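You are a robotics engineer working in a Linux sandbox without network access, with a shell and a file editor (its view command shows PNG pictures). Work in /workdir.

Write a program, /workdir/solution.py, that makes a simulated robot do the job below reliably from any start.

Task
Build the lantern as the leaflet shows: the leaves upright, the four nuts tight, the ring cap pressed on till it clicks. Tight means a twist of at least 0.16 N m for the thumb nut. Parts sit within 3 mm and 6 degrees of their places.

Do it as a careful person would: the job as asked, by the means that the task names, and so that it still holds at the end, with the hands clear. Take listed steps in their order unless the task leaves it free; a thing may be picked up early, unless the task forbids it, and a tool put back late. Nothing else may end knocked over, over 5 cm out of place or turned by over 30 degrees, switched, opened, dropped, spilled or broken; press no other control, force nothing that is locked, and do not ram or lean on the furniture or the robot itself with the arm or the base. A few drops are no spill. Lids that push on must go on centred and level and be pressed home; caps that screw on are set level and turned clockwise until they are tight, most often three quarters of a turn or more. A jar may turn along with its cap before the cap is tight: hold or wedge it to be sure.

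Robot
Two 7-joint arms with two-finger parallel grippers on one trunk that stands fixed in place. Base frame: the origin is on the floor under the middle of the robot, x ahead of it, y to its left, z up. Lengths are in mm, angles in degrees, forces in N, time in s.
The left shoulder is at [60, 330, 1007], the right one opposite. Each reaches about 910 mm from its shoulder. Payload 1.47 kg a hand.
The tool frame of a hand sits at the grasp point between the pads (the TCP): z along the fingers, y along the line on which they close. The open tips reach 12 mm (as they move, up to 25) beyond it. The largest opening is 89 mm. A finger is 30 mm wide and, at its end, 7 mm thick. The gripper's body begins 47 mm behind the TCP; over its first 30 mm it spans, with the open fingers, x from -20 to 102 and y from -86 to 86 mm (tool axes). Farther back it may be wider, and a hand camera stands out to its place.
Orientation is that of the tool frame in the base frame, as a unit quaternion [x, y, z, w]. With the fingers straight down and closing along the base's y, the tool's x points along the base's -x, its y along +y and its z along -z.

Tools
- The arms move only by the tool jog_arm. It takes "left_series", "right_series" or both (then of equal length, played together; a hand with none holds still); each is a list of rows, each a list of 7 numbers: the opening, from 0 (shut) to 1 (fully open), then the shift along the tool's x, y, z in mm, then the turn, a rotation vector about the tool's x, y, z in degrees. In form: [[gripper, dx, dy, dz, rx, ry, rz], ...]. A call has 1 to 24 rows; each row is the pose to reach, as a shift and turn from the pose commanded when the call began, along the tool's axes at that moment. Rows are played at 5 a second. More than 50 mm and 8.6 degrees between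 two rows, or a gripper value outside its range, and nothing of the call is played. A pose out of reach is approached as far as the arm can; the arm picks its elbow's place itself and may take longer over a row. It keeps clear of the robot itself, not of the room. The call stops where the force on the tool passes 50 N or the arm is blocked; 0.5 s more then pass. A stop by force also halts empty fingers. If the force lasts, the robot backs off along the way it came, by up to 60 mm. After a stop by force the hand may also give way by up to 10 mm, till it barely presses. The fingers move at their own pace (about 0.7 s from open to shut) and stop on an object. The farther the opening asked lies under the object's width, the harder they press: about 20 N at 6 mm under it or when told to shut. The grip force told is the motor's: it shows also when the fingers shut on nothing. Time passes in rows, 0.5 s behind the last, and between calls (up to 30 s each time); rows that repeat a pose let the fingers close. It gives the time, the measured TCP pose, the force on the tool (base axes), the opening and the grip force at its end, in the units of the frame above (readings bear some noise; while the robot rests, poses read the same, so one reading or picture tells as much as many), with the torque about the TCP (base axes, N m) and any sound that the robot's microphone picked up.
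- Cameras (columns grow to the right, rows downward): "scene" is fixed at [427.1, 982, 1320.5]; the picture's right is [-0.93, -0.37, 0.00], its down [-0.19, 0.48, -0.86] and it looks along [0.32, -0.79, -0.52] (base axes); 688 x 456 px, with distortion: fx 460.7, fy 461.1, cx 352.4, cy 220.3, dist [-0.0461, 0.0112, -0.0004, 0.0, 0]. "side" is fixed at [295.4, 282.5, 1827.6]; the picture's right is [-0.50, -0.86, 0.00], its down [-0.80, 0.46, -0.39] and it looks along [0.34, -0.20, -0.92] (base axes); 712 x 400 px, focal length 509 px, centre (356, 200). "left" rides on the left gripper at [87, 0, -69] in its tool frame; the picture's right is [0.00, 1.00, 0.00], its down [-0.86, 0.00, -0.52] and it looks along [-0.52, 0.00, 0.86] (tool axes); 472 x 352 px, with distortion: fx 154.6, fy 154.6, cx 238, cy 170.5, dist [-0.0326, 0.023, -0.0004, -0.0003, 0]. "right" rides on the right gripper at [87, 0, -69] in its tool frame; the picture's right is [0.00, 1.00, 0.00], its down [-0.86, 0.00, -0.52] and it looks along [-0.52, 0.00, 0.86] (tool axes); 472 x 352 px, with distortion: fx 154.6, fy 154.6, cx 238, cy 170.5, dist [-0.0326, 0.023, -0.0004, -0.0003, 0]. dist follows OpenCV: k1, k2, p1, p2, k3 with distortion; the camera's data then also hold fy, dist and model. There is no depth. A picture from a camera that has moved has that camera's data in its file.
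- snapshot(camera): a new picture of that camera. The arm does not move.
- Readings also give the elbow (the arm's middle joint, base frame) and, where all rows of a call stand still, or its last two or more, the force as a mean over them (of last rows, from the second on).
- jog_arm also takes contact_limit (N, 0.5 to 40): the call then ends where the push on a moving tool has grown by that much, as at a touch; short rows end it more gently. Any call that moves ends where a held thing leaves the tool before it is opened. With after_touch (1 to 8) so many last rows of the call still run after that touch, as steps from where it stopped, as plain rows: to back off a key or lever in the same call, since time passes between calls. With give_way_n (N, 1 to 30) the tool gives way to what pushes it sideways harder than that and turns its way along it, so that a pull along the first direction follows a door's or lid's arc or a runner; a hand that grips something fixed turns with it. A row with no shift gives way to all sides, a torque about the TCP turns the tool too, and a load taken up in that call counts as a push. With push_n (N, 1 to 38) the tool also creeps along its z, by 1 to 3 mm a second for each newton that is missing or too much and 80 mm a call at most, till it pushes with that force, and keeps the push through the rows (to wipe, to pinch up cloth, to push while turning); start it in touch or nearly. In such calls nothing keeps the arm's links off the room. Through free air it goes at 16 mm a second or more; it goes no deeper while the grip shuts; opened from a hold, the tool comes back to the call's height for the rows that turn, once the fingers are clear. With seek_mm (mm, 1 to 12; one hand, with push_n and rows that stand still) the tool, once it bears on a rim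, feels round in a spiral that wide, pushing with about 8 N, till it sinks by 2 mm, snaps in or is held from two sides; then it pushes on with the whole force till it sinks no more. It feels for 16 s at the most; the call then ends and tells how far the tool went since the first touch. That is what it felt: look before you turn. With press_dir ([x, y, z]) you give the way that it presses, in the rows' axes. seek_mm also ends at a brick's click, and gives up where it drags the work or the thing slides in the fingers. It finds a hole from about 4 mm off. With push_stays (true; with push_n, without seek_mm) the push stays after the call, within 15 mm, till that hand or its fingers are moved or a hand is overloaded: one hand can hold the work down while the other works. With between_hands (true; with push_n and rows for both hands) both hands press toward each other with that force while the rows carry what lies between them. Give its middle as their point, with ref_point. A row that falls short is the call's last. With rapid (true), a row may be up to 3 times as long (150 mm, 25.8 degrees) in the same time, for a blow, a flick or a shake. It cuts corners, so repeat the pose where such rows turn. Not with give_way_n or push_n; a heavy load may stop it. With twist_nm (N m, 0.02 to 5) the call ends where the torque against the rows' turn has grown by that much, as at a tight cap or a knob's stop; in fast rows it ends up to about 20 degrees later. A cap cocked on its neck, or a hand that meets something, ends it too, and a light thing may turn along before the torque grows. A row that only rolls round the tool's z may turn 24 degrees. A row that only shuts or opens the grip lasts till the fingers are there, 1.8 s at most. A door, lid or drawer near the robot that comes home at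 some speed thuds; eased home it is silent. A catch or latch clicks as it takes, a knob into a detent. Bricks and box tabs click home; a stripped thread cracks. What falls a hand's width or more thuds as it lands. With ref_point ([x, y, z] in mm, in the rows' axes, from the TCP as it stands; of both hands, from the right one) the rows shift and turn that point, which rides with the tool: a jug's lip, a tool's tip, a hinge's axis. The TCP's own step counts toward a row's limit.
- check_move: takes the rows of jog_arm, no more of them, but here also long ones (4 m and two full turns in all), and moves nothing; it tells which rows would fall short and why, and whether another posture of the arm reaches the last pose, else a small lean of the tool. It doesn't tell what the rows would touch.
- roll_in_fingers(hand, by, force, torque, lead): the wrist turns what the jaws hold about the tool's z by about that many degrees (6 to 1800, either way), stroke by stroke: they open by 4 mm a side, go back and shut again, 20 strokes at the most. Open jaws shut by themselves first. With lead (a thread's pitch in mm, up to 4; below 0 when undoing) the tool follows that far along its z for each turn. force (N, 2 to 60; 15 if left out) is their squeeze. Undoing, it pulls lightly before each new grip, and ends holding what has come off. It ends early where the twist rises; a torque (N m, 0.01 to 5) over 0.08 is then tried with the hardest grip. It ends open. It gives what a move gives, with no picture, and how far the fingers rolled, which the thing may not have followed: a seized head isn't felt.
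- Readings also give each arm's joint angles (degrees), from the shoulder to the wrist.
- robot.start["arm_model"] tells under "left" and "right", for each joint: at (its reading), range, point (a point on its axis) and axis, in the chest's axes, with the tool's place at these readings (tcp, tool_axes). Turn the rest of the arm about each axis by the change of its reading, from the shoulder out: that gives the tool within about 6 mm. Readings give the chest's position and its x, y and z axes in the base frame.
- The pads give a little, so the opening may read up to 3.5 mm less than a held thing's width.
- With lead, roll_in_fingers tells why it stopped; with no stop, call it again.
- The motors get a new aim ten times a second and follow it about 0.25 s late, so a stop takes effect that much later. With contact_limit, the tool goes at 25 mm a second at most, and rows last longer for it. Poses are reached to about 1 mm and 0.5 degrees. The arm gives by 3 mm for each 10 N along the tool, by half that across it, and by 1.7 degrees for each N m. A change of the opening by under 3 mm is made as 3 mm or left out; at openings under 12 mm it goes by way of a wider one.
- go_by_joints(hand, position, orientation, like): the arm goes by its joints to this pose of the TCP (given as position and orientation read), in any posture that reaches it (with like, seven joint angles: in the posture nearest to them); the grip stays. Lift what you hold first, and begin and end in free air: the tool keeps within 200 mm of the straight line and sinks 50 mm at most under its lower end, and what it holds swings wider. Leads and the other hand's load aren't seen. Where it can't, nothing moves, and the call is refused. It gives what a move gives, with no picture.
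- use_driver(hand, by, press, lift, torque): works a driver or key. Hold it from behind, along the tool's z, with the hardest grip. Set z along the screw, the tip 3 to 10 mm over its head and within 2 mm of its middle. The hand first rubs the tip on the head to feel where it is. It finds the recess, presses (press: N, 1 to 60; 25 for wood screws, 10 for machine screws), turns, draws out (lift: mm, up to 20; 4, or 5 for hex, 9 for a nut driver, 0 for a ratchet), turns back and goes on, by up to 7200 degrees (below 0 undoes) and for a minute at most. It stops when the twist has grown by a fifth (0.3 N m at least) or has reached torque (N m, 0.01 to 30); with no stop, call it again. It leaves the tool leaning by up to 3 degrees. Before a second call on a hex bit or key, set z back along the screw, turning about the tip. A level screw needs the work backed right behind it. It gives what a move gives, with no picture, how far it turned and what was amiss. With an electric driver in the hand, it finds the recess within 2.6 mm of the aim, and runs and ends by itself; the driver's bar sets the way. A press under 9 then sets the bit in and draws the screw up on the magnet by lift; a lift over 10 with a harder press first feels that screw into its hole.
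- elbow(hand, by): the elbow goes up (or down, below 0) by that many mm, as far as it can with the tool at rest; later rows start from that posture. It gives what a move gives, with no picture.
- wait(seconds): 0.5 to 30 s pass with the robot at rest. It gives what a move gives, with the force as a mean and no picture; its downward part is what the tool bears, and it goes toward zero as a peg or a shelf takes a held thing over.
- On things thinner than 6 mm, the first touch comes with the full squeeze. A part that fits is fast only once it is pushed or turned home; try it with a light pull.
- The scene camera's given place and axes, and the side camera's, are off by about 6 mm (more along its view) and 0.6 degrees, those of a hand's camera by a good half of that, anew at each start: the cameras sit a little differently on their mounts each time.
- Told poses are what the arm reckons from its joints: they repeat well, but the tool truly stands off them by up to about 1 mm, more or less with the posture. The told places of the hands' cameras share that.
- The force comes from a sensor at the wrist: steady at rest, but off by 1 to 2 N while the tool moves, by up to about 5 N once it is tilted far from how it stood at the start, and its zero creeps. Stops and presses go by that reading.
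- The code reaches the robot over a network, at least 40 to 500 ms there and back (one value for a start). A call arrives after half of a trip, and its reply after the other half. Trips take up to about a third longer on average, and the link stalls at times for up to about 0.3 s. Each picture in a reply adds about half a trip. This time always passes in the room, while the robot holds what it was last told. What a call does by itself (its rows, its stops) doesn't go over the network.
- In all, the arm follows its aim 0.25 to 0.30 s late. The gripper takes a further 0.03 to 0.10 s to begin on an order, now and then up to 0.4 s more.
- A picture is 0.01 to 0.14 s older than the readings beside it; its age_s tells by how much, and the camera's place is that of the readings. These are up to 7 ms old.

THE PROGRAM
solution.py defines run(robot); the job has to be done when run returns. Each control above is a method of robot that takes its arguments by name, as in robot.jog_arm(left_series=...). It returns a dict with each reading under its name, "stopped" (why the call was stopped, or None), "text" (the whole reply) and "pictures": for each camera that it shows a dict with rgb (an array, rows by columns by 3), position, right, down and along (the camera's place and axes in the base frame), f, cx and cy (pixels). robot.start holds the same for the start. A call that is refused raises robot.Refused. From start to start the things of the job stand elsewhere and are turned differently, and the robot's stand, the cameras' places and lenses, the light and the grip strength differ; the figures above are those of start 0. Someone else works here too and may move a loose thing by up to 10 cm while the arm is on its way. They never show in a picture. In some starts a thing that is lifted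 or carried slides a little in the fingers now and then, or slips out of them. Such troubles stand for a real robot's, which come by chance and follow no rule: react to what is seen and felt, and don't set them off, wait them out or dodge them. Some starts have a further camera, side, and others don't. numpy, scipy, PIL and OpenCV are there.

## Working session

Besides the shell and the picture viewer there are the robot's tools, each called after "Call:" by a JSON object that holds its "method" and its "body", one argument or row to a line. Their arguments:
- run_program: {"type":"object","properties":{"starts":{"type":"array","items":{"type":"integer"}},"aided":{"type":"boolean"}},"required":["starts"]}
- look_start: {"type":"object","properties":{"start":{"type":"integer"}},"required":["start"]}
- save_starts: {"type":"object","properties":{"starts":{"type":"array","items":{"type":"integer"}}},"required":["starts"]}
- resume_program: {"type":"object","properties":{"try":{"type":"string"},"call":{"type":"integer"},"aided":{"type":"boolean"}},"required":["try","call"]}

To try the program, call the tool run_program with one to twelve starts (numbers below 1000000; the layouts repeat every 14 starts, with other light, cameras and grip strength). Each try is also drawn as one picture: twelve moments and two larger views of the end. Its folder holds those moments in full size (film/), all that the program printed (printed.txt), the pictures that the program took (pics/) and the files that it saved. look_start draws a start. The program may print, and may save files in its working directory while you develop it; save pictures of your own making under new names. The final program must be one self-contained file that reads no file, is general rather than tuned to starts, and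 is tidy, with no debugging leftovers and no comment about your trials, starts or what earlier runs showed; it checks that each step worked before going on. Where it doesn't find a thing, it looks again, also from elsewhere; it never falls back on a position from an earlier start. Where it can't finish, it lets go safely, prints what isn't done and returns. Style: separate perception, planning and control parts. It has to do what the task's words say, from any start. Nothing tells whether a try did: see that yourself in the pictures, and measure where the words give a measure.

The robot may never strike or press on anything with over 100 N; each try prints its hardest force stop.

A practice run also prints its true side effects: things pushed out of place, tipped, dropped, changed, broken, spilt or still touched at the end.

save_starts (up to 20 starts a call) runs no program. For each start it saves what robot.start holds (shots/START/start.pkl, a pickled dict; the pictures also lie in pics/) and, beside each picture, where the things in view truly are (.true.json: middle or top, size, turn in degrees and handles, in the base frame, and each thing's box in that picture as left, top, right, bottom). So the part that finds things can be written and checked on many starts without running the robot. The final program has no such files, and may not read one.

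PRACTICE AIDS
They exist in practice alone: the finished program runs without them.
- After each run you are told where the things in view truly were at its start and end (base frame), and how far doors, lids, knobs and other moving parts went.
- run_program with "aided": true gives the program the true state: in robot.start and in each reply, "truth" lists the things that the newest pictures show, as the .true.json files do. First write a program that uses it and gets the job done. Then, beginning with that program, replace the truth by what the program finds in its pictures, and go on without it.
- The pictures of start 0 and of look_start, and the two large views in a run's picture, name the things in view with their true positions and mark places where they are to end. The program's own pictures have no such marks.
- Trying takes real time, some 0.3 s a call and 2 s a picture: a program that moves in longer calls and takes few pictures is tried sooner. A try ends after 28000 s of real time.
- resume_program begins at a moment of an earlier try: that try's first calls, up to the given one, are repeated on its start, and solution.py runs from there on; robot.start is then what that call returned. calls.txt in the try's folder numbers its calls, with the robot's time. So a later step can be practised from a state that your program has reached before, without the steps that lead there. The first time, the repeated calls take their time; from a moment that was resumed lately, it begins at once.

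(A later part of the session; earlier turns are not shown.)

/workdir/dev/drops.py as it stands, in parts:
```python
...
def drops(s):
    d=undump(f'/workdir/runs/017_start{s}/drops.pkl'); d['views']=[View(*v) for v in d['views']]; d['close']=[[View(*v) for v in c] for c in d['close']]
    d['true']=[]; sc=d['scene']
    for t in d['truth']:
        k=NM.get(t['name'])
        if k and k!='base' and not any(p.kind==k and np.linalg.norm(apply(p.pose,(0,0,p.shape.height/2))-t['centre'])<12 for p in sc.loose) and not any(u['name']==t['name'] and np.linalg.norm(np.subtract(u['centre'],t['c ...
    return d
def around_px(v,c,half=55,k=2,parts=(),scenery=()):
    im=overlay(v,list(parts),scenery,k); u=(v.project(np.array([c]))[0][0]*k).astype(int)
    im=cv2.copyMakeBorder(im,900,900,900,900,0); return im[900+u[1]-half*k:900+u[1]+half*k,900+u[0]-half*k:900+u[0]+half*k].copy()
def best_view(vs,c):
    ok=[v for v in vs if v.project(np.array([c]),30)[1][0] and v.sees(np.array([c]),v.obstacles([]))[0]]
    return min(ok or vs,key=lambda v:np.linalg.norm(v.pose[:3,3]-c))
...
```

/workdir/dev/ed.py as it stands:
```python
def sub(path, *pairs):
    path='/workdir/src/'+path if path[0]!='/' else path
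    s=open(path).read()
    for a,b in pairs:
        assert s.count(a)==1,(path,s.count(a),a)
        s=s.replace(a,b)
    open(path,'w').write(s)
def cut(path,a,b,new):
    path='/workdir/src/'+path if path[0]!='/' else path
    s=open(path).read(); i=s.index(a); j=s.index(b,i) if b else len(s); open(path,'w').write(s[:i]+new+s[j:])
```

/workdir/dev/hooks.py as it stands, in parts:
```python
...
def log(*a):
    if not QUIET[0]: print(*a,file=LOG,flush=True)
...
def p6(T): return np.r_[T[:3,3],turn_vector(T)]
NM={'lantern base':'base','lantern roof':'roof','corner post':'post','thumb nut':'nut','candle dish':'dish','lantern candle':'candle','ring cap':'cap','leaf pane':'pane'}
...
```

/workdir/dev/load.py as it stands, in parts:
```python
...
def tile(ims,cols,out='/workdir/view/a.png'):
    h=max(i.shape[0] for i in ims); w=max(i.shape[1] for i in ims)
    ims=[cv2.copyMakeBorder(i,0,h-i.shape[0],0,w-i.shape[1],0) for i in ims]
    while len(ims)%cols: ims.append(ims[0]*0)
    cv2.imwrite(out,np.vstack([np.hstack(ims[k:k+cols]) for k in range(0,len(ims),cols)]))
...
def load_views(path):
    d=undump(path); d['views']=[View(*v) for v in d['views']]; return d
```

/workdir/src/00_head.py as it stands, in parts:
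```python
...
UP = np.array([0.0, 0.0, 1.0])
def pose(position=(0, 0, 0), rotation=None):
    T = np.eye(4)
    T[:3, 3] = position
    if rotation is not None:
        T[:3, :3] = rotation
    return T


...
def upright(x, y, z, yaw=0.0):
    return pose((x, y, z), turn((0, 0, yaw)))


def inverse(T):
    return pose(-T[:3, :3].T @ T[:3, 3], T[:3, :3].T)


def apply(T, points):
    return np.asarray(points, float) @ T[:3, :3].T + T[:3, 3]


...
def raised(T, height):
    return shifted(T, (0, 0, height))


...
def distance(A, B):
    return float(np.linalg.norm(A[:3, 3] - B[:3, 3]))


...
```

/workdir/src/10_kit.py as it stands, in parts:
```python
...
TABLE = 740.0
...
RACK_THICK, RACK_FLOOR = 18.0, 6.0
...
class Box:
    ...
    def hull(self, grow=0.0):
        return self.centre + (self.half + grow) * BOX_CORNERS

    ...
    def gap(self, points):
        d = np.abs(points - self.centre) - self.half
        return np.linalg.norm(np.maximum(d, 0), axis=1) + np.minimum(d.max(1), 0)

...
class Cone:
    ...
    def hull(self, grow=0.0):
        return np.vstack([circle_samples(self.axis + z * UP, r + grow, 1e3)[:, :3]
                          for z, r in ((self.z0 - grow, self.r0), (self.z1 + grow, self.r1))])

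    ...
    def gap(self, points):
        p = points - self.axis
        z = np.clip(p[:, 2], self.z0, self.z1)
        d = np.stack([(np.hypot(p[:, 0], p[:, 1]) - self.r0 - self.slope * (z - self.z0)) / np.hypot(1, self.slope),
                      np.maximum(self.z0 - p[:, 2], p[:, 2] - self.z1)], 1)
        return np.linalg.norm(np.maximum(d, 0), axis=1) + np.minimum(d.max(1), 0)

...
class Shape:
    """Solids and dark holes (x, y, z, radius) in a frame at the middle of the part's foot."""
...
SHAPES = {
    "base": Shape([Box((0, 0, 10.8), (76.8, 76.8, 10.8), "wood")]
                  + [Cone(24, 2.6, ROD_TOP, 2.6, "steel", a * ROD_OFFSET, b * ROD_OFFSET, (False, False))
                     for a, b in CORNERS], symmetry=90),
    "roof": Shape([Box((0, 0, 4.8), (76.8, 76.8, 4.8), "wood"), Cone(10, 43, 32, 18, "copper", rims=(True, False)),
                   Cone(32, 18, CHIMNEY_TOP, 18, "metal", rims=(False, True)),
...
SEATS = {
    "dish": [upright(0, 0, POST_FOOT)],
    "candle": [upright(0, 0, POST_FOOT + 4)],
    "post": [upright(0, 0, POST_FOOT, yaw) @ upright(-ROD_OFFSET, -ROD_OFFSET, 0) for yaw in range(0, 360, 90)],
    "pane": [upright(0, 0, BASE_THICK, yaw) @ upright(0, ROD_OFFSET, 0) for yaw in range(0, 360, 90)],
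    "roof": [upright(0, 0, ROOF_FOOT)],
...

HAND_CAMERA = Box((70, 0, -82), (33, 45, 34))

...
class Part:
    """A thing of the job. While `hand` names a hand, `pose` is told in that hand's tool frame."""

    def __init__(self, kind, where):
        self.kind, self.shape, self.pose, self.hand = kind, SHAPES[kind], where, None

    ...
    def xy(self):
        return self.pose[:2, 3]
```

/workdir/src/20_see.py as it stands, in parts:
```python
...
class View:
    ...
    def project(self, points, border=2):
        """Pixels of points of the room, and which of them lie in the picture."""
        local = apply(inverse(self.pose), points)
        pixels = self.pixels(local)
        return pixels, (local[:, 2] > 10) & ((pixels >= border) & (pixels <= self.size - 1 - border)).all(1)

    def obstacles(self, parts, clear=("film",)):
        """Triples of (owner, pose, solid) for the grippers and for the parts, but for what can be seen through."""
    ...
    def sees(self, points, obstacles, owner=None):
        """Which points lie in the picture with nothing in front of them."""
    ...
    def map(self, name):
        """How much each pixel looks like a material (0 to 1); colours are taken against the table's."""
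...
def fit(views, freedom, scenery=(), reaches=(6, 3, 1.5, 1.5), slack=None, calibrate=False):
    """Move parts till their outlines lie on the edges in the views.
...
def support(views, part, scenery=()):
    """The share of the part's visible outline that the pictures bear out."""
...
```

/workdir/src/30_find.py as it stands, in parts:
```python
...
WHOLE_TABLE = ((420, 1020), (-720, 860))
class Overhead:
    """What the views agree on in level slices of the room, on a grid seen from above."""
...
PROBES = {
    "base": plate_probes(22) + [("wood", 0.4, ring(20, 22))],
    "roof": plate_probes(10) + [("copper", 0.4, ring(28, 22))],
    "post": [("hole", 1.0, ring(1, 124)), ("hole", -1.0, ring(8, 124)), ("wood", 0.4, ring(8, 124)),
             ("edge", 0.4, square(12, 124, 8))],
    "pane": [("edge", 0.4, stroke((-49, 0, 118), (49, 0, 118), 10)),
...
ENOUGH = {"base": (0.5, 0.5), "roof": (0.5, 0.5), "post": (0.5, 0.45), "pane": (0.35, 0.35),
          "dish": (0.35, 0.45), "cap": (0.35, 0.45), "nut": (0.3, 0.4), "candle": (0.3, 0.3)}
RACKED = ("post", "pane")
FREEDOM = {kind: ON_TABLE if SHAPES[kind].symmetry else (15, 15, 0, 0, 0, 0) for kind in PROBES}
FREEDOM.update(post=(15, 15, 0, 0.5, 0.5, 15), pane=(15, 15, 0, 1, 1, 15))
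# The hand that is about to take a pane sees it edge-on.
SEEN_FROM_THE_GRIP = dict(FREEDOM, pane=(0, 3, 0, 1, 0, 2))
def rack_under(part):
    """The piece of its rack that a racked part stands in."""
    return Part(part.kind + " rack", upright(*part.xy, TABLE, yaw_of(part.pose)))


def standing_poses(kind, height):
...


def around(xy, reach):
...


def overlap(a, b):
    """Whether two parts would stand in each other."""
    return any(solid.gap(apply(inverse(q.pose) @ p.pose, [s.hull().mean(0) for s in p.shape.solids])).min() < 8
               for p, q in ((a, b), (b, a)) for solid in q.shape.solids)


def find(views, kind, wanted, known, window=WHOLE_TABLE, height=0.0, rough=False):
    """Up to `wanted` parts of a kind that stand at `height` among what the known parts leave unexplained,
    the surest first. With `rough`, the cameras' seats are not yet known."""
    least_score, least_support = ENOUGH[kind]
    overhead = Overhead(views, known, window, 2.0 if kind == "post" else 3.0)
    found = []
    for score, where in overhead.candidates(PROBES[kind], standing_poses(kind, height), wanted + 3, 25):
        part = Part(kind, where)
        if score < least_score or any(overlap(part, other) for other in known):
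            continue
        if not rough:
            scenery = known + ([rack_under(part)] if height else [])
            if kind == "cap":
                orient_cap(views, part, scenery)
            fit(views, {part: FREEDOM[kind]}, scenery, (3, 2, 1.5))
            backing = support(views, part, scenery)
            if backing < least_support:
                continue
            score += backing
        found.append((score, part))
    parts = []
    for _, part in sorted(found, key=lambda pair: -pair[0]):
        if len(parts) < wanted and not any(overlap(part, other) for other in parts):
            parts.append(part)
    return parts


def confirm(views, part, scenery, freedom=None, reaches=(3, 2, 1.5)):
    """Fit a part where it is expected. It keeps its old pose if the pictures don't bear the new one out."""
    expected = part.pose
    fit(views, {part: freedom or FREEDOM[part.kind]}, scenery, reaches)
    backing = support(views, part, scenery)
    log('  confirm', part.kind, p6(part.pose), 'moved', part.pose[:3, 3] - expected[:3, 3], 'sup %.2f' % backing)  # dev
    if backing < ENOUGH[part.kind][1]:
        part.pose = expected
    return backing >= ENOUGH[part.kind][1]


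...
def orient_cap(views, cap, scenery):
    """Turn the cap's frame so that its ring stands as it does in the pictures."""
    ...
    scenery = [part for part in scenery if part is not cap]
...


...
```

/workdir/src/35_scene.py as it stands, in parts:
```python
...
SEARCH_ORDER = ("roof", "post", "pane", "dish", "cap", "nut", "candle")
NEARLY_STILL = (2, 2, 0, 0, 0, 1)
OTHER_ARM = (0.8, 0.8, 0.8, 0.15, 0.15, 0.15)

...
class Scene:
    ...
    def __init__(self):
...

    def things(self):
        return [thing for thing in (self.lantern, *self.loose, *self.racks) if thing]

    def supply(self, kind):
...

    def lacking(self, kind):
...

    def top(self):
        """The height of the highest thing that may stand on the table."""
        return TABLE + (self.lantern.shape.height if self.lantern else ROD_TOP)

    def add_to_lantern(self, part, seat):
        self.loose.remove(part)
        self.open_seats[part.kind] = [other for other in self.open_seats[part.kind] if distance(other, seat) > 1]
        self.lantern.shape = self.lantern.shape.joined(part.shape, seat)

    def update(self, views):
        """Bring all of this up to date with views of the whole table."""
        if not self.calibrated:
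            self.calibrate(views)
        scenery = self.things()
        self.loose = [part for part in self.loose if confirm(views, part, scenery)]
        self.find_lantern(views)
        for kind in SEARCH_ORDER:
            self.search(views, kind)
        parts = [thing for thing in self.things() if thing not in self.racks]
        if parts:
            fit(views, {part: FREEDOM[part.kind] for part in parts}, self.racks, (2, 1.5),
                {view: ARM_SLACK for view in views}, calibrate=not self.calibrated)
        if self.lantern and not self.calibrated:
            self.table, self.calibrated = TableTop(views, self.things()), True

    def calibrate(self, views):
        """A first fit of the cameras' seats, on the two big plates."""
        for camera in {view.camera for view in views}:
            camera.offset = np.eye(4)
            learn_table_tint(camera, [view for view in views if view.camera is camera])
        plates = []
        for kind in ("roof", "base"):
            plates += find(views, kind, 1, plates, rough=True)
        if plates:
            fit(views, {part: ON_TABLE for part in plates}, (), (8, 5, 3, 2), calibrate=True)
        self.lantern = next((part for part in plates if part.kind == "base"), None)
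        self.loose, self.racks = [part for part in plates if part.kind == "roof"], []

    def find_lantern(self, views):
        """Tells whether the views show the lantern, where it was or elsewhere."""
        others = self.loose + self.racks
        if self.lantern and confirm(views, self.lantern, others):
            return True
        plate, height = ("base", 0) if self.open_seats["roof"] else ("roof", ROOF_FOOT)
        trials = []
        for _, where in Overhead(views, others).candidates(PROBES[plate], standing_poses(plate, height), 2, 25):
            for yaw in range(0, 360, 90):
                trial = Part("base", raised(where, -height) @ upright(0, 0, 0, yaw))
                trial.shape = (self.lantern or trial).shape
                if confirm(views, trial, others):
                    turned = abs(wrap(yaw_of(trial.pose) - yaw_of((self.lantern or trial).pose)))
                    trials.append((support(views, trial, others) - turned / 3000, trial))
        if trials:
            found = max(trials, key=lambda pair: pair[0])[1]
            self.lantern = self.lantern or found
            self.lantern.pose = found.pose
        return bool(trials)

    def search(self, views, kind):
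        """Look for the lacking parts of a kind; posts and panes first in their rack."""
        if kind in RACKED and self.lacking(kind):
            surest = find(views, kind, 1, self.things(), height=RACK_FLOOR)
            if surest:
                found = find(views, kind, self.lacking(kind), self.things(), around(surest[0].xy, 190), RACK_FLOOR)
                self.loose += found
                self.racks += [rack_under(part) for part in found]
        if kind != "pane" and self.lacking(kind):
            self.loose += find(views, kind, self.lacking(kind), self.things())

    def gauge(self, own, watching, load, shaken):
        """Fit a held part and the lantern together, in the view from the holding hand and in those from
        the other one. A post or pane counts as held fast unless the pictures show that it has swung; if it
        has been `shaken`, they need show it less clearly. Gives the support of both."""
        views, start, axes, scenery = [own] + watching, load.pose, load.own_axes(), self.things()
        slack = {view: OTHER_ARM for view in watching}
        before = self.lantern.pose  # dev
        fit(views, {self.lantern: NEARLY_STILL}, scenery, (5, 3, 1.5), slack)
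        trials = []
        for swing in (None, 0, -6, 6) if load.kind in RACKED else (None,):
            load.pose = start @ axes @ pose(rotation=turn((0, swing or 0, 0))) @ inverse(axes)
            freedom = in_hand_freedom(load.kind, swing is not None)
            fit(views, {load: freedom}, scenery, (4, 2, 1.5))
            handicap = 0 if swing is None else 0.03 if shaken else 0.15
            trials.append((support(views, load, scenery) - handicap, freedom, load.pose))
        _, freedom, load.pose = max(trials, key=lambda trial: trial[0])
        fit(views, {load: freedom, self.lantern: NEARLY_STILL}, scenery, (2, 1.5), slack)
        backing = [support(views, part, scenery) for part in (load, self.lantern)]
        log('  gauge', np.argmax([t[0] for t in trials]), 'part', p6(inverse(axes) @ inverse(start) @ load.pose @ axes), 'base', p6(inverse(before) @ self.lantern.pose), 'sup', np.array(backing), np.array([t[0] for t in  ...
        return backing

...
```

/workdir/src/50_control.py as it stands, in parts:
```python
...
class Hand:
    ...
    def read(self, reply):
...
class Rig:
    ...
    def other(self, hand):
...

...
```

```bash
cd /workdir; cp -r src dev/old/src_v4; cat > /tmp/e1.py <<'EOF'
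exec(open('/workdir/dev/ed.py').read())
cut('30_find.py','def overlap(a, b):','def confirm(','''def overlap(a, b):
    """Whether two parts would stand in each other."""
    return any(solid.gap(apply(inverse(q.pose) @ p.pose, [s.hull().mean(0) for s in p.shape.solids])).min() < 8
               for p, q in ((a, b), (b, a)) for solid in q.shape.solids)


def standing_over(things, height):
    """What of the things reaches over this height above the table."""
    remains = []
    for thing in things:
        solids = [s for s in thing.shape.solids if apply(thing.pose, s.hull())[:, 2].max() > TABLE + height + 2]
        if solids:
            remains.append(Part(thing.kind, thing.pose, Shape(solids)))
    return remains


def candidates(views, kind, count, known, height=0.0, window=WHOLE_TABLE):
    """Pairs of (score, part) for parts of a kind that may stand at `height` in what the known things leave unexplained."""
    known = standing_over(known, height)
    overhead = Overhead(views, known, window, 2.0 if kind == "post" else 3.0)
    places = overhead.candidates(PROBES[kind], standing_poses(kind, height), count + 3, 25)
    return [(score, Part(kind, where)) for score, where in places
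            if score >= ENOUGH[kind][0] and not any(overlap(Part(kind, where), other) for other in known)]


def settle(views, part, scenery, askew=False):
    """Fit a part that is placed roughly; `askew`, it may also lean or rest higher, if the pictures show
    that clearly. Gives its support."""
    if part.kind == "cap":
        orient_cap(views, part, scenery)
    trials = []
    for freedom, handicap in ((FREEDOM[part.kind], 0), (ASKEW, 0.12))[:1 + askew]:
        fit(views, {part: freedom}, scenery, (3, 2, 1.5))
        trials.append((support(views, part, scenery) - handicap, part.pose))
    backing, part.pose = max(trials, key=lambda trial: trial[0])
    return backing


def surest(sightings, wanted):
    """The best parts, of triples (score, support, part), that don't stand in each other."""
    parts = []
    for _, backing, part in sorted(sightings, key=lambda sighting: -sighting[0] - sighting[1]):
        log('  sighting', part.kind, p6(part.pose), 'score %.2f sup %.2f' % (_, backing))  # dev
        if backing >= ENOUGH[part.kind][1] and len(parts) < wanted and not any(overlap(part, other) for other in parts):
            parts.append(part)
    return parts


''')
sub('30_find.py',('''# The hand that is about''','''ASKEW = (15, 15, 6, 10, 10, 15)
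# The hand that is about'''))
sub('10_kit.py',('''    def __init__(self, kind, where):
        self.kind, self.shape, self.pose, self.hand = kind, SHAPES[kind], where, None''','''    def __init__(self, kind, where, shape=None):
        self.kind, self.shape, self.pose, self.hand = kind, shape or SHAPES[kind], where, None'''))
sub('35_scene.py',('''            plates += find(views, kind, 1, plates, rough=True)
''','''            plates += [part for _, part in candidates(views, kind, 1, plates)[:1]]
'''),
('''                trial = Part("base", raised(where, -height) @ upright(0, 0, 0, yaw))
                trial.shape = (self.lantern or trial).shape
''','''                trial = Part("base", raised(where, -height) @ upright(0, 0, 0, yaw), self.lantern and self.lantern.shape)
'''),
('''        self.loose = [part for part in self.loose if confirm(views, part, scenery)]
        self.find_lantern(views)
        for kind in SEARCH_ORDER:
            self.search(views, kind)
        parts = [thing for thing in self.things() if thing not in self.racks]
''','''        self.loose = [part for part in self.loose if self.seat_under(part, 30) is None and confirm(views, part, scenery)]
        self.find_lantern(views)
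        for kind in filter(self.lacking, SEARCH_ORDER):
            self.search(views, kind)
        parts = self.parts()
'''),
('''    def things(self):
        return [thing for thing in (self.lantern, *self.loose, *self.racks) if thing]
''','''    def parts(self):
        return [part for part in (self.lantern, *self.loose) if part]

    def things(self):
        return self.parts() + self.racks
'''),
('''    def add_to_lantern(''','''    def seat_under(self, part, tolerance=2.5):
        """The open seat on which a loose part rests, or None."""
        for seat in self.open_seats[part.kind] if self.lantern else ():
            goal = raised(self.lantern.pose @ seat, RESTS_AT.get(part.kind, 0) / 2)
            if distance(part.pose, goal) < tolerance + RESTS_AT.get(part.kind, 0) / 2:
                return seat
        return None

    def add_to_lantern('''))
cut('35_scene.py','    def search(self','    def gauge(','''    def search(self, views, kind):
        """Look for the lacking parts of a kind: posts and panes in their rack, the others on the table.
        Once the work is under way, they may also have come to stand elsewhere."""
        wanted, sightings = self.lacking(kind), []
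        if kind in RACKED:
            for _, first in candidates(views, kind, 1, self.parts(), RACK_FLOOR)[:1]:
                for score, part in candidates(views, kind, wanted, self.parts(), RACK_FLOOR, around(first.xy, 190)):
                    sightings.append((score, settle(views, part, self.things() + [rack_under(part)], self.calibrated), part))
        if self.calibrated or kind not in RACKED:
            for height, window in self.floors() if self.calibrated else [(0, WHOLE_TABLE)]:
                for score, part in candidates(views, kind, wanted, self.things(), height, window):
                    sightings.append((score, settle(views, part, self.things(), self.calibrated), part))
        if self.calibrated and kind == self.next_kind():
            for seat in self.open_seats[kind]:
                part = Part(kind, raised(self.lantern.pose @ seat, RESTS_AT.get(kind, 0)))
                fit(views, {part: NEAR_ITS_SEAT}, self.things(), (3, 2, 1.5))
                sightings.append((support(views, part, self.things()),) * 2 + (part,))
        found = surest(sightings, wanted)
        self.loose += found
        self.racks += [rack_under(part) for part in found if abs(part.pose[2, 3] - TABLE - RACK_FLOOR) < 1 and kind in RACKED]

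    def floors(self):
        """Pairs of (height, window) for the table and for the other level tops that a part may stand on."""
        floors = [(0, WHOLE_TABLE)]
        for thing in self.things():
            for top in (s for s in thing.shape.solids if isinstance(s, Box) and s.half[:2].min() > 30):
                x, y, z = apply(thing.pose, top.centre + top.half * UP)
                floors.append((z - TABLE, around((x, y), np.hypot(*top.half[:2]))))
        return floors

''')
sub('35_scene.py',('''    def top(self):''','''    def next_kind(self):
        return next((kind for kind, seats in self.open_seats.items() if seats), None)

    def top(self):'''),('''OTHER_ARM =''','''NEAR_ITS_SEAT = (1, 1, 4, 0.5, 0.5, 3)
OTHER_ARM ='''))
sub('10_kit.py',('''HAND_CAMERA =''','''# How high over its seat a part rests before it is screwed or pressed home.
RESTS_AT = {"nut": 5.5, "cap": 1.0}

HAND_CAMERA ='''))
EOF
python3 /tmp/e1.py; cat dev/load.py; cat dev/dry.py
```

```text
import sys,pickle,glob,time
sys.path.insert(0,'/workdir/dev')
for f in sorted(glob.glob('/workdir/src/[0-9]*.py')): exec(compile(open(f).read(),f,'exec'))
OFFLINE=True
exec(open('/workdir/dev/hooks.py').read())
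from truth import truth
np.set_printoptions(precision=2,suppress=True,linewidth=200)
MOUNT=pose((87,0,-69),np.array([[0,1,0],[-0.8554,0,-0.518],[-0.518,0,0.8554]]).T)
NM={'lantern base':'base','lantern roof':'roof','corner post':'post','thumb nut':'nut','candle dish':'dish','lantern candle':'candle','ring cap':'cap','leaf pane':'pane'}
def true_parts(s): return [Part(NM[t['name']],upright(*t['centre'][:2],t['foot_top_z'][0],t['yaw'])) for t in truth(s%14)]
def survey_views(s,run='004'):
    cams={n:Camera(n) for n in ('left','right','scene')}; vs=[]
    for side,pic in pickle.load(open(f'/workdir/runs/{run}_start{s}/survey.pkl','rb')):
        vs.append(View(cams[side],pic,{side:told_pose(pic)@inverse(MOUNT)} if side!='scene' else {},{side:88.8}))
    for c in cams.values(): learn_table_tint(c,[v for v in vs if v.camera is c])
    return vs
def overlay(v,parts,scenery=(),k=2,reach=2.5):
    im=cv2.resize(np.clip(v.image,0,255).astype(np.uint8)[:,:,::-1],None,fx=k,fy=k,interpolation=cv2.INTER_CUBIC).copy()
    ob=v.obstacles(dict.fromkeys([*parts,*scenery]))
    for p in parts:
        e=Edges(v,p,ob,reach)
        for u,m,w in zip(e.pixels,e.miss,e.weight):
            cv2.circle(im,tuple((((u+.5)*k-.5)*16).astype(int).tolist()),12,(0,255,0) if abs(m)<.9 and w>.2 else (0,0,255),-1,cv2.LINE_AA,4)
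    return im
def tile(ims,cols,out='/workdir/view/a.png'):
    h=max(i.shape[0] for i in ims); w=max(i.shape[1] for i in ims)
    ims=[cv2.copyMakeBorder(i,0,h-i.shape[0],0,w-i.shape[1],0) for i in ims]
    while len(ims)%cols: ims.append(ims[0]*0)
    cv2.imwrite(out,np.vstack([np.hstack(ims[k:k+cols]) for k in range(0,len(ims),cols)]))
g8=lambda m: cv2.cvtColor(np.clip(m*255,0,255).astype(np.uint8),cv2.COLOR_GRAY2BGR)
def load_views(path):
    d=undump(path); d['views']=[View(*v) for v in d['views']]; return d
"""Planning only: perfect perception, moves happen at once."""
exec(open('/workdir/dev/load.py').read())
import os
class FakeRobot:
    class Refused(Exception): pass
    def __init__(s,n): s.start=pickle.load(open(f'/workdir/shots/{n%14}/start.pkl','rb'))
    def wait(s,seconds): return s.start
def checkpoint(*a): pass
def stock(s):
    src=s if os.path.exists(f'/tmp/stock{s}.pkl') else 1
    parts,racks,tb=pickle.load(open(f'/tmp/stock{src}.pkl','rb')); table=TableTop.__new__(TableTop); table.__dict__=tb
    if src==s: parts=[Part(*p) for p in parts]
    else:
        parts=true_parts(s); table.leaflet=table.leaflet*0+(980-table.origin[0]-table.cell*np.arange(len(table.leaflet)))[:,None]
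        sp=Space(parts,table,{}); parts.append(Part('nut',free_spots([Arm(FakeRobot(s).start,k) for k in ('left','right')],sp,Part('nut',np.eye(4)),(700,200))[0]))
    return parts,table
def dry(s,parts,table,verbose=True):
    job=Job(FakeRobot(s)); sc=job.scene; rig=job.rig; hd=job.handling; out=[]
    sc.table=table; sc.lantern=[p for p in parts if p.kind=='base'][0]; sc.loose=[p for p in parts if p.kind!='base']; sc.racks=[rack_under(p) for p in parts if p.kind in RACKED]
    def play(h,poses,**o):
        for T in poses: assert h.arm.spare(T)>-4,('reach',h.arm.spare(T),p6(T))
        h.aim=h.at=poses[-1]; h.width=GRIPS[h.load.kind].width if h.load else h.opening; return dict(stopped=None)
    Hand.play=play; Hand.rest=lambda h:0; Hand.holds=lambda h,w:True
    def swing(h,g): h.aim=h.at=g
    Hand.swing_to=swing; Hand.unwind=lambda h:None; Hand.roll=lambda h,a,t:(a,True); Rig.look=lambda r,h:None
    G=globals(); G.update(keep=lambda *a:None,show=lambda *a:None,confirm=lambda *a:True,lower=lambda h,g,e,p:h.play([g]) or 1,feel_slide=lambda *a:0,click_on=lambda *a:True,tighten=lambda *a:6)
    Scene.gauge=lambda *a:(1,1); Scene.seen_on_seat=lambda *a:1
    def ts(): job.clear_hands(); job.survey=[1]
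    def study(kind):
        n=len(rig.look_round(np.array([*np.mean([p.xy for p in sc.supply(kind) or [sc.lantern]],0),810]),3,rig.hands)); job.studied.add(kind)
        if n<3: out.append('only %d views of %s'%(n,kind))
    job.take_stock=ts; job.study=study
    def lg(*a):
        if a[0]=='PICK': out.append('%s%s%s%s'%(a[1][:3],a[3][0].upper(),a[6][5:] if a[6][5:]!='0' else '','' if a[8][2]>741 else '>')+'/'+a[4][5:])
        elif a[0]=='TOW': out.append('TOW%s(%d,%d,%d)'%(a[4][0].upper(),*a[3][0][:2],wrap(a[3][0][5],90)))
        elif a[0]=='SITE': out.append('[%.0f/%.0f]'%(a[1],a[3] or -1))
        elif a[0] in('TROUBLE','  NO WATCHER'): out.append('!'+str(a[-1]).strip())
    G['log']=lg; t0=time.time()
    try: job.build(); ok=True
    except Trouble as e: ok=False
    if verbose or not ok: print(s,'OK' if ok else 'FAIL','%.0fs'%(time.time()-t0),' '.join(out),flush=True)
    return ok
if __name__=='__main__':
    for s in map(int,sys.argv[1:]): dry(s,*stock(s))
```

```bash
cd /workdir; cat > dev/t_search.py <<'EOF'
exec(open('/workdir/dev/drops.py').read().split("if __name__")[0])
def say(*a): print(*a,flush=True)
def seen_log():
    out=[]
    def lg(*a):
        if a[0]=='  sighting': out.append('%s %s'%(a[2].round(0)[:5].astype(int).tolist(),a[3]))
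    globals()['log']=lg; return out
mode=sys.argv[1]
if mode=='drops':
  for s in map(int,sys.argv[2:]):
    d=drops(s); sc=d['scene']; vs=d['views']
    say('#',s)
    for kind in filter(sc.lacking,SEARCH_ORDER):
        out=seen_log(); n=len(sc.loose); t0=time.time(); sc.search(vs,kind)
        say(kind,'%.0fs'%(time.time()-t0),'TRUE',[(np.round(t['centre']).astype(int).tolist(),t['tilt'],t['foot_top_z'][0]) for t in d['true'] if NM[t['name']]==kind])
        say('   found',[(p6(p.pose).round(0)[:5].astype(int).tolist()) for p in sc.loose[n:]]); say('   ',out[:5])
else:
  for a in sys.argv[2:]:
    run,n=a.split(':'); d=load_views(glob.glob('/workdir/runs/%s/v%03d_*'%(run.replace('/','_start'),int(n)))[0]); sc,vs=d['scene'],d['views']
    say('#',a,len(vs),{k:sc.lacking(k) for k in SEATS if sc.lacking(k)},'next',sc.next_kind())
    kinds=[k for k in SEARCH_ORDER if sc.lacking(k)] or [sc.next_kind()]
    for kind in kinds:
        gone=[] if sc.lacking(kind) else sc.supply(kind)[-1:]
        for p in gone: sc.loose.remove(p)
        out=seen_log(); n=len(sc.loose); t0=time.time(); sc.search(vs,kind)
        say(kind,'%.0fs'%(time.time()-t0),'removed',[p6(p.pose).round(0)[:3] for p in gone],'found',[(p6(p.pose).round(0)[:5].astype(int).tolist()) for p in sc.loose[n:]]); say('   ',out[:5])
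EOF
export OMP_NUM_THREADS=1; (python3 dev/t_search.py drops 42 44 47 51 52 > /tmp/a.txt 2>&1 &) ; python3 dev/t_search.py stock 016/25:21 016/25:30 016/25:34 016/29:30 016/29:41 016/29:43 $(ls runs/016_start14/*stock* runs/015_start15/*stock* runs/015_start4/*stock* | sed -E 's#runs/([0-9]+)_start([0-9]+)/v([0-9]+).*#\1/\2:\3#' | awk -F: '$2>10') 2>&1 | cut -c1-260; sleep 45; cut -c1-260 /tmp/a.txt
```

```text
# 016/25:21 30 {'post': 1} next post
post 12s removed [] found [[531, -160, 746, 0, 0]]
    ['[531, -160, 746, 0, 0] score 1.33 sup 0.88', '[532, -160, 746, 0, 0] score 0.55 sup 0.76', '[875, 453, 740, 0, 0] score 0.53 sup 0.08', '[536, 111, 756, 0, 0] score 0.13 sup 0.13', '[617, -31, 757, 0, 0] score 0.08 sup 0.08']
# 016/25:30 30 {'post': 1} next post
post 11s removed [] found [[531, -160, 746, 0, 0]]
    ['[531, -160, 746, 0, 0] score 1.34 sup 0.85', '[531, -160, 746, 0, 0] score 0.58 sup 0.72', '[876, 455, 740, 0, 0] score 0.54 sup 0.08', '[533, 109, 755, 0, 0] score 0.10 sup 0.10', '[645, 81, 757, 0, 0] score 0.08 sup 0.08']
# 016/25:34 30 {'post': 1} next post
post 11s removed [] found [[531, -160, 746, 0, 0]]
    ['[531, -160, 746, 0, 0] score 1.35 sup 0.91', '[531, -160, 746, 0, 0] score 0.57 sup 0.79', '[545, 79, 762, 0, 0] score 0.54 sup 0.18', '[877, 455, 740, 0, 0] score 0.56 sup 0.08', '[646, 81, 757, 0, 0] score 0.07 sup 0.07']
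# 016/29:30 10 {} next pane
pane 6s removed [array([ 777., -581.,  746.])] found [[743, 420, 746, -1, 0]]
    ['[743, 420, 746, -1, 0] score 0.68 sup 0.72', '[744, 422, 758, 2, 0] score 0.57 sup 0.63', '[744, 422, 758, 2, 0] score 0.56 sup 0.63', '[808, -490, 740, 0, 0] score 0.48 sup 0.37', '[774, -567, 758, 0, 0] score 0.37 sup 0.46']
# 016/29:41 10 {} next pane
pane 7s removed [array([ 822., -548.,  746.])] found [[743, 419, 746, -2, 0]]
    ['[743, 419, 746, -2, 0] score 0.75 sup 0.81', '[743, 417, 758, -2, 0] score 0.63 sup 0.61', '[744, 420, 758, -1, 0] score 0.64 sup 0.58', '[823, -548, 758, 0, 0] score 0.44 sup 0.48', '[830, -560, 758, 0, 1] score 0.44 sup 0.47']
# 016/29:43 10 {} next pane
pane 6s removed [array([ 817., -546.,  746.])] found [[743, 420, 746, -2, 0]]
    ['[743, 420, 746, -2, 0] score 0.75 sup 0.77', '[744, 420, 758, 1, 0] score 0.64 sup 0.61', '[744, 420, 758, 1, 0] score 0.64 sup 0.59', '[761, -565, 758, 0, 0] score 0.38 sup 0.41', '[728, 440, 746, 1, 1] score 0.39 sup 0.36']
# 015/15:051 10 {} next cap
cap 2s removed [array([556., 494., 740.])] found [[556, 494, 740, 0, 0]]
    ['[556, 494, 740, 0, 0] score 0.78 sup 0.59', '[587, 152, 942, 0, 0] score 0.05 sup 0.05']
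# 015/4:021 30 {} next post
post 14s removed [array([ 631., -273.,  746.])] found [[631, -272, 750, 0, -1]]
    ['[631, -272, 750, 0, -1] score 0.93 sup 0.52', '[631, -272, 750, 0, 0] score 0.69 sup 0.52', '[766, 715, 740, 0, 0] score 0.57 sup 0.05', '[881, 392, 740, 0, 0] score 0.51 sup 0.07', '[569, 116, 758, 0, 0] score 0.10 sup 0.10']
# 016/14:040 10 {} next roof
roof 2s removed [array([ 638., -135.,  740.])] found [[638, -135, 740, 0, 0]]
    ['[638, -135, 740, 0, 0] score 0.83 sup 0.80', '[589, 124, 881, 0, 0] score 0.13 sup 0.13']
# 016/14:051 10 {} next nut
nut 1s removed [array([860., 218., 740.])] found [[860, 218, 740, 0, 0]]
    ['[860, 218, 740, 0, 0] score 0.85 sup 0.92', '[669, 119, 899, 0, 0] score 0.07 sup 0.07']
# 016/14:053 10 {} next nut
nut 1s removed [array([856., 215., 740.])] found [[856, 215, 740, 0, 0]]
    ['[856, 215, 740, 0, 0] score 0.85 sup 0.96', '[669, 119, 899, 0, 0] score 0.11 sup 0.11']
# 42
post 5s TRUE [([619, -273, 770], 90, 758.0), ([572, -321, 808], 0, 746.0)]
   found [[571, -321, 746, 0, 0]]
    ['[571, -321, 746, 0, 0] score 1.27 sup 0.95', '[571, -321, 758, 0, 0] score 0.82 sup 0.74', '[624, -281, 758, 0, 0] score 0.61 sup 0.17', '[717, 106, 762, 0, 0] score 0.54 sup 0.21', '[624, -280, 758, 0, 0] score 0.58 sup 0.17']
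pane 5s TRUE [([-536, 813, 1], 90, 0.0), ([552, 7, 751], 84, 740.0)]
   found [[789, -535, 746, 0, 0], [711, -581, 746, 0, 0]]
    ['[789, -535, 746, 0, 0] score 0.40 sup 0.42', '[810, -563, 740, 0, 0] score 0.42 sup 0.39', '[711, -581, 746, 0, 0] score 0.40 sup 0.36', '[513, 654, 740, 0, 0] score 0.40 sup 0.35', '[843, -601, 740, 0, -1] score 0.48 sup 0.22']
dish 1s TRUE [([573, 324, 750], 0, 740.0)]
   found [[573, 325, 740, 0, 0]]
    ['[573, 325, 740, 0, 0] score 0.84 sup 0.83', '[577, -31, 740, 0, 0] score 0.44 sup 0.14', '[777, 69, 757, 0, 0] score 0.06 sup 0.06']
cap 2s TRUE [([673, 58, 767], 0, 740.0)]
   found [[672, 58, 740, 0, 0]]
    ['[672, 58, 740, 0, 0] score 0.75 sup 0.64']
nut 2s TRUE [([651, -19, 748], 0, 740.0), ([613, 172, 748], 0, 740.0)]
   found [[651, -19, 740, 0, 0], [613, 172, 740, 0, 0]]
    ['[651, -19, 740, 0, 0] score 0.89 sup 0.96', '[613, 172, 740, 0, 0] score 0.90 sup 0.92', '[651, -19, 740, -1, -2] score 0.43 sup 0.82', '[592, -33, 750, 0, 0] score 0.58 sup 0.13', '[590, -41, 740, 0, 0] score 0.50 sup 0.13']
candle 3s TRUE [([518, 110, 761], 90, 734.0)]
   found []
    ['[644, -712, 740, 0, 0] score 0.37 sup 0.29', '[501, 645, 739, -5, 9] score 0.46 sup 0.18', '[537, -192, 740, 0, 0] score 0.38 sup 0.19', '[533, -153, 740, 0, 0] score 0.38 sup 0.17', '[733, -42, 750, 0, 0] score 0.30 sup 0.18']
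# 44
post 5s TRUE [([597, 6, 802], 0, 740.0), ([615, -279, 813], 0, 750.0)]
   found [[598, 5, 740, 0, 0], [615, -279, 750, 0, 0]]
    ['[598, 5, 740, 0, 0] score 1.35 sup 0.92', '[615, -279, 750, 0, 0] score 1.14 sup 0.70', '[616, -279, 749, 0, 0] score 1.01 sup 0.58', '[615, -279, 750, 0, 0] score 0.93 sup 0.60', '[575, -177, 740, 0, 0] score 0.65 sup 0.10']
pane 5s TRUE [([274, 520, 1], 90, 0.0), ([713, 191, 763], 77, 740.0)]
   found [[720, -633, 746, 0, 0]]
    ['[720, -633, 746, 0, 0] score 0.49 sup 0.67', '[723, -637, 740, 0, 0] score 0.50 sup 0.36', '[799, -628, 745, -1, 4] score 0.49 sup 0.23', '[772, -582, 744, 0, 1] score 0.43 sup 0.25', '[821, -658, 740, -1, -1] score 0.49 sup 0.18']
dish 1s TRUE [([636, 130, 750], 0, 740.0)]
   found [[637, 130, 740, 0, 0]]
    ['[637, 130, 740, 0, 0] score 0.78 sup 0.78', '[717, 142, 740, 0, 0] score 0.40 sup 0.11', '[672, 174, 758, 0, 0] score 0.38 sup 0.04', '[796, -19, 757, 0, 0] score 0.04 sup 0.04']
cap 3s TRUE [([547, 265, 753], 117, 717.0)]
   found []
    ['[716, 195, 758, 0, 0] score 0.65 sup 0.13', '[549, 277, 740, 0, 0] score 0.53 sup 0.22', '[713, 211, 758, 0, 0] score 0.56 sup 0.07']
nut 2s TRUE []
   found [[690, 11, 740, 0, 0]]
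    ['[690, 11, 740, 0, 0] score 0.91 sup 0.86', '[678, 206, 758, 0, 0] score 0.48 sup 0.14', '[659, 163, 740, 0, 0] score 0.51 sup 0.06', '[743, 167, 740, 0, 0] score 0.43 sup 0.11', '[670, 182, 758, 0, 0] score 0.43 sup 0.09']
candle 2s TRUE [([591, 234, 778], 0, 740.0)]
   found [[591, 234, 740, 0, 0]]
    ['[591, 234, 740, 0, 0] score 0.95 sup 0.86', '[644, -637, 740, 0, 0] score 0.37 sup 0.27', '[538, -129, 740, 0, 0] score 0.36 sup 0.28', '[686, -709, 740, 0, 0] score 0.40 sup 0.19', '[675, -693, 758, 0, 0] score 0.40 sup 0.16']
# 47
post 4s TRUE [([743, -244, 757], 95, 740.0), ([618, -285, 765], 81, 740.0)]
   found []
    ['[630, -525, 746, 0, 0] score 0.63 sup 0.14', '[633, -526, 740, 0, 0] score 0.62 sup 0.13', '[645, -150, 740, 0, 0] score 0.62 sup 0.09', '[687, -343, 740, 0, 0] score 0.55 sup 0.16', '[669, -352, 758, 0, 0] score 0.56 sup 0.09']
pane 5s TRUE [([557, 204, 741], 90, 740.0), ([378, -13, 1], 90, 0.0)]
   found [[707, -581, 746, 0, 0]]
    ['[707, -581, 746, 0, 0] score 0.49 sup 0.52', '[722, -609, 746, 0, 0] score 0.41 sup 0.48', '[711, -583, 740, 0, 0] score 0.51 sup 0.37', '[688, -546, 746, 0, 0] score 0.41 sup 0.42', '[698, -495, 746, 0, 0] score 0.42 sup 0.32']
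dish 1s TRUE [([807, 177, 750], 0, 740.0)]
   found [[807, 176, 740, 0, 0]]
    ['[807, 176, 740, 0, 0] score 0.84 sup 0.89', '[803, 169, 751, -8, 2] score 0.48 sup 0.22', '[586, 230, 740, 0, 0] score 0.43 sup 0.22', '[575, 155, 740, 0, 0] score 0.41 sup 0.16', '[527, 167, 740, 0, 0] score 0.38 sup 0.17']
cap 2s TRUE [([597, 419, 789], 0, 762.0)]
   found []
    ['[598, 425, 758, 0, 0] score 0.55 sup 0.19', '[597, 426, 758, 0, 0] score 0.54 sup 0.19']
nut 2s TRUE [([604, 97, 748], 0, 740.0), ([554, -33, 748], 0, 740.0)]
   found [[603, 96, 740, 0, 0], [554, -34, 740, 0, 0], [709, -187, 740, 0, 0]]
    ['[603, 96, 740, 0, 0] score 0.91 sup 0.87', '[554, -34, 740, 0, 0] score 0.89 sup 0.83', '[709, -187, 740, 0, 0] score 0.78 sup 0.41', '[553, -34, 750, 0, 0] score 0.54 sup 0.49', '[706, -180, 750, 0, 0] score 0.67 sup 0.36']
candle 2s TRUE [([565, 529, 761], 90, 732.0)]
   found []
    ['[502, 647, 740, -1, 10] score 0.46 sup 0.18', '[549, 579, 740, 0, 0] score 0.37 sup 0.25', '[683, -670, 740, 0, 0] score 0.36 sup 0.21', '[670, -397, 758, 0, 0] score 0.30 sup 0.23', '[511, -117, 740, 0, 0] score 0.37 sup 0.15']
# 51
post 6s TRUE [([676, -124, 813], 0, 750.0), ([591, -25, 752], 90, 740.0)]
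   found [[676, -125, 750, 0, 0]]
    ['[676, -125, 750, 0, 0] score 1.02 sup 0.59', '[677, -124, 746, 0, 0] score 0.74 sup 0.50', '[677, -124, 740, 0, 0] score 0.65 sup 0.44', '[693, -24, 750, 0, 0] score 0.68 sup 0.12', '[687, -19, 740, 0, 0] score 0.60 sup 0.08']
pane 6s TRUE [([637, 292, 762], 84, 752.0), ([644, 256, 762], 84, 752.0)]
   found [[844, -574, 746, 0, 0], [715, -563, 746, 0, 0]]
    ['[844, -574, 746, 0, 0] score 0.49 sup 0.56', '[715, -563, 746, 0, 0] score 0.46 sup 0.40', '[850, -578, 742, -3, 1] score 0.50 sup 0.32', '[823, -550, 747, 0, 1] score 0.44 sup 0.35', '[752, -507, 740, 1, 0] score 0.43 sup 0.35']
dish 1s TRUE [([591, 268, 750], 0, 740.0)]
   found []
    ['[592, 267, 740, 0, 0] score 0.38 sup 0.35', '[619, 326, 740, 0, 0] score 0.44 sup 0.21', '[600, 227, 740, 0, 0] score 0.37 sup 0.09', '[681, 127, 751, 0, 0] score 0.13 sup 0.13']
nut 4s TRUE [([596, 223, 747], 180, 740.0), ([716, 180, 769], 180, 762.0)]
   found [[717, 178, 762, 0, 0]]
    ['[717, 178, 762, 0, 0] score 0.80 sup 0.64', '[575, 277, 740, 0, 0] score 0.46 sup 0.29', '[683, 331, 740, 0, 0] score 0.60 sup 0.15', '[596, 215, 740, 0, 0] score 0.57 sup 0.17', '[606, 336, 758, 0, 0] score 0.59 sup 0.09']
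candle 2s TRUE [([-13, 452, 21], 90, -9.0)]
   found [[473, 697, 740, 0, 0]]
    ['[473, 697, 740, 0, 0] score 0.39 sup 0.37', '[502, 685, 739, -3, 9] score 0.46 sup 0.19', '[645, -697, 740, 0, 0] score 0.36 sup 0.25', '[513, 600, 740, 0, 0] score 0.36 sup 0.12', '[673, -620, 758, 0, 0] score 0.30 sup 0.17']
# 52
post 6s TRUE [([758, -154, 758], 95, 740.0), ([655, -172, 813], 0, 750.0)]
   found [[655, -171, 750, 0, 0]]
    ['[655, -171, 750, 0, 0] score 1.06 sup 0.64', '[655, -171, 750, 0, 0] score 0.91 sup 0.55', '[654, -180, 740, 0, 0] score 0.92 sup 0.24', '[754, -320, 758, 0, 0] score 0.71 sup 0.12', '[756, -320, 758, 0, 0] score 0.67 sup 0.15']
pane 5s TRUE [([655, 319, 821], 3, 762.0), ([649, 232, 810], 37, 761.0)]
   found [[717, -606, 746, 0, 0]]
    ['[717, -606, 746, 0, 0] score 0.48 sup 0.54', '[711, -622, 740, 0, 0] score 0.49 sup 0.48', '[779, -564, 743, -5, 6] score 0.45 sup 0.31', '[841, -646, 740, 0, -1] score 0.51 sup 0.22', '[780, -559, 740, 0, 0] score 0.44 sup 0.25']
dish 1s TRUE [([604, 103, 750], 0, 740.0)]
   found [[605, 104, 740, 0, 0]]
    ['[605, 104, 740, 0, 0] score 0.77 sup 0.64', '[718, 136, 757, 0, 0] score 0.03 sup 0.03']
cap 1s TRUE [([614, 168, 767], 0, 740.0)]
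   found []
    ['[614, 168, 740, 0, 0] score 0.54 sup 0.37']
nut 2s TRUE [([602, 34, 748], 0, 740.0), ([667, -46, 758], 0, 750.0)]
   found [[603, 35, 740, 0, 0], [668, -45, 750, 0, 0]]
    ['[603, 35, 740, 0, 0] score 0.90 sup 0.80', '[668, -45, 750, 0, 0] score 0.90 sup 0.73', '[670, -341, 740, 0, 0] score 0.55 sup 0.30', '[617, 101, 762, 0, 0] score 0.68 sup 0.17', '[670, -335, 758, 0, 0] score 0.39 sup 0.21']
candle 2s TRUE [([636, 337, 889], 47, 847.0)]
   found []
    ['[671, -666, 758, 0, 0] score 0.41 sup 0.16', '[681, -683, 740, 0, 0] score 0.39 sup 0.17', '[556, -4, 750, 0, 0] score 0.31 sup 0.20', '[514, -512, 740, 0, 0] score 0.39 sup 0.10', '[676, -385, 758, 0, 0] score 0.30 sup 0.17']
```

```bash
cd /workdir; cat > /tmp/t2.py <<'EOF'
exec(open('/workdir/dev/drops.py').read().split("if __name__")[0])
def face(vs,p,sc):
    pts=apply(p.pose,[(x,0,z) for x in range(-40,41,8) for z in range(24,112,8)]); out=[]
    for v in vs:
        eye=apply(inverse(p.pose),v.pose[:3,3])
        seen=v.sees(pts,v.obstacles([t for t in sc.things() if t is not p]))
        if seen.mean()>0.7 and abs(eye[1])>0.25*np.linalg.norm(eye):
            px=v.project(pts[seen])[0]; out.append((v.read(v.map('amber'),px).mean(),v.read(v.map('leaf'),px).mean()))
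    return np.array(out).reshape(-1,2)
ims=[]
for s in (42,44,47,51,52):
    d=drops(s); sc=d['scene']; vs=d['views']; n=len(sc.loose); sc.search(vs,'pane')
    for i,p in enumerate(sc.loose):
        if p.kind=='pane':
            f=face(vs,p,sc); print(s,'FALSE' if i>=n else 'true',p.xy.round(),len(f),f.mean(0),np.median(f,0) if len(f) else '')
            if i>=n: ims.append(around_px(best_view(vs,p.pose[:3,3]),apply(p.pose,(0,0,60)),70,parts=[p]))
for run in sorted(glob.glob('/workdir/runs/016_start*/v001_stock.pkl')):
    d=load_views(run); sc,vs=d['scene'],d['views']
    print(run[14:26],[(len(f),f.mean(0).round(2).tolist()) for f in (face(vs,p,sc) for p in sc.supply('pane'))], 'candle %.2f'%support(vs,sc.supply('candle')[0],sc.things()))
tile(ims,4)
EOF
export OMP_NUM_THREADS=1; python3 /tmp/t2.py 2>&1 | grep -v Warn
```

```text
  f=face(vs,p,sc); print(s,'FALSE' if i>=n else 'true',p.xy.round(),len(f),f.mean(0),np.median(f,0) if len(f) else '')
  ret = um.true_divide(
  print(run[14:26],[(len(f),f.mean(0).round(2).tolist()) for f in (face(vs,p,sc) for p in sc.supply('pane'))], 'candle %.2f'%support(vs,sc.supply('candle')[0],sc.things()))
42 true [694. 405.] 2 [1.  0.2] [1.  0.2]
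42 true [691. 358.] 3 [0.99 0.2 ] [0.99 0.22]
42 FALSE [ 789. -535.] 1 [0. 0.] [0. 0.]
42 FALSE [ 711. -581.] 1 [0.6 0.6] [0.6 0.6]
44 true [710. 269.] 3 [0.96 0.19] [0.94 0.22]
44 true [700. 318.] 2 [0.99 0.19] [0.99 0.19]
44 FALSE [ 720. -633.] 0 [nan nan] 
47 true [596. 393.] 2 [0.98 0.21] [0.98 0.21]
47 true [591. 344.] 2 [0.99 0.16] [0.99 0.16]
47 FALSE [ 707. -581.] 1 [0.6 0.6] [0.6 0.6]
51 true [673. 495.] 2 [1.   0.12] [1.   0.12]
51 true [672. 446.] 3 [0.96 0.2 ] [0.98 0.21]
51 FALSE [ 844. -574.] 0 [nan nan] 
51 FALSE [ 715. -563.] 1 [0.65 0.65] [0.65 0.65]
52 true [681. 365.] 3 [0.98 0.18] [1.   0.16]
52 true [680. 316.] 2 [0.81 0.1 ] [0.81 0.1 ]
52 FALSE [ 717. -606.] 0 [nan nan] 
016_start10/ [(1, [0.9800000190734863, 0.23999999463558197]), (2, [1.0, 0.14000000059604645]), (1, [0.9800000190734863, 0.09000000357627869]), (2, [0.9700000286102295, 0.14000000059604645])] candle 0.77
016_start12/ [(2, [0.9800000190734863, 0.2199999988079071]), (1, [0.9599999785423279, 0.25999999046325684]), (0, [nan, nan]), (2, [0.9599999785423279, 0.1899999976158142])] candle 0.70
016_start13/ [(2, [0.9900000095367432, 0.25999999046325684]), (2, [0.9700000286102295, 0.1599999964237213]), (2, [0.9900000095367432, 0.20000000298023224]), (2, [0.949999988079071, 0.09000000357627869])] candle 0.78
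016_start14/ [(1, [0.9300000071525574, 0.25]), (2, [0.9800000190734863, 0.15000000596046448]), (2, [0.9300000071525574, 0.1599999964237213]), (2, [0.9599999785423279, 0.17000000178813934])] candle 0.78
016_start17/ [(1, [1.0, 0.2800000011920929]), (2, [0.9700000286102295, 0.23999999463558197]), (2, [0.9800000190734863, 0.11999999731779099]), (2, [0.9599999785423279, 0.15000000596046448])] candle 0.76
016_start21/ [(3, [0.9700000286102295, 0.14000000059604645]), (2, [0.9900000095367432, 0.1599999964237213]), (1, [1.0, 0.20000000298023224]), (1, [1.0, 0.12999999523162842])] candle 0.84
016_start23/ [(2, [1.0, 0.10999999940395355]), (2, [0.9399999976158142, 0.14000000059604645]), (1, [1.0, 0.1899999976158142]), (3, [0.9900000095367432, 0.1599999964237213])] candle 0.72
016_start25/ [(2, [0.8799999952316284, 0.1899999976158142]), (3, [0.9900000095367432, 0.14000000059604645]), (2, [0.9800000190734863, 0.17000000178813934]), (2, [0.9900000095367432, 0.14000000059604645])] candle 0.67
016_start29/ [(2, [1.0, 0.11999999731779099]), (3, [0.9300000071525574, 0.1599999964237213]), (3, [0.9900000095367432, 0.20000000298023224]), (2, [0.9900000095367432, 0.1899999976158142])] candle 0.82
016_start30/ [(0, [nan, nan]), (1, [0.9900000095367432, 0.25]), (1, [1.0, 0.2800000011920929]), (2, [0.949999988079071, 0.18000000715255737])] candle 0.78
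016_start32/ [(1, [1.0, 0.23999999463558197]), (1, [0.9900000095367432, 0.25]), (2, [0.9800000190734863, 0.17000000178813934]), (3, [0.9900000095367432, 0.11999999731779099])] candle 0.90
016_start36/ [(2, [0.9700000286102295, 0.23000000417232513]), (2, [0.9800000190734863, 0.1599999964237213]), (3, [0.9599999785423279, 0.17000000178813934]), (2, [0.9800000190734863, 0.18000000715255737])] candle 0.76
```

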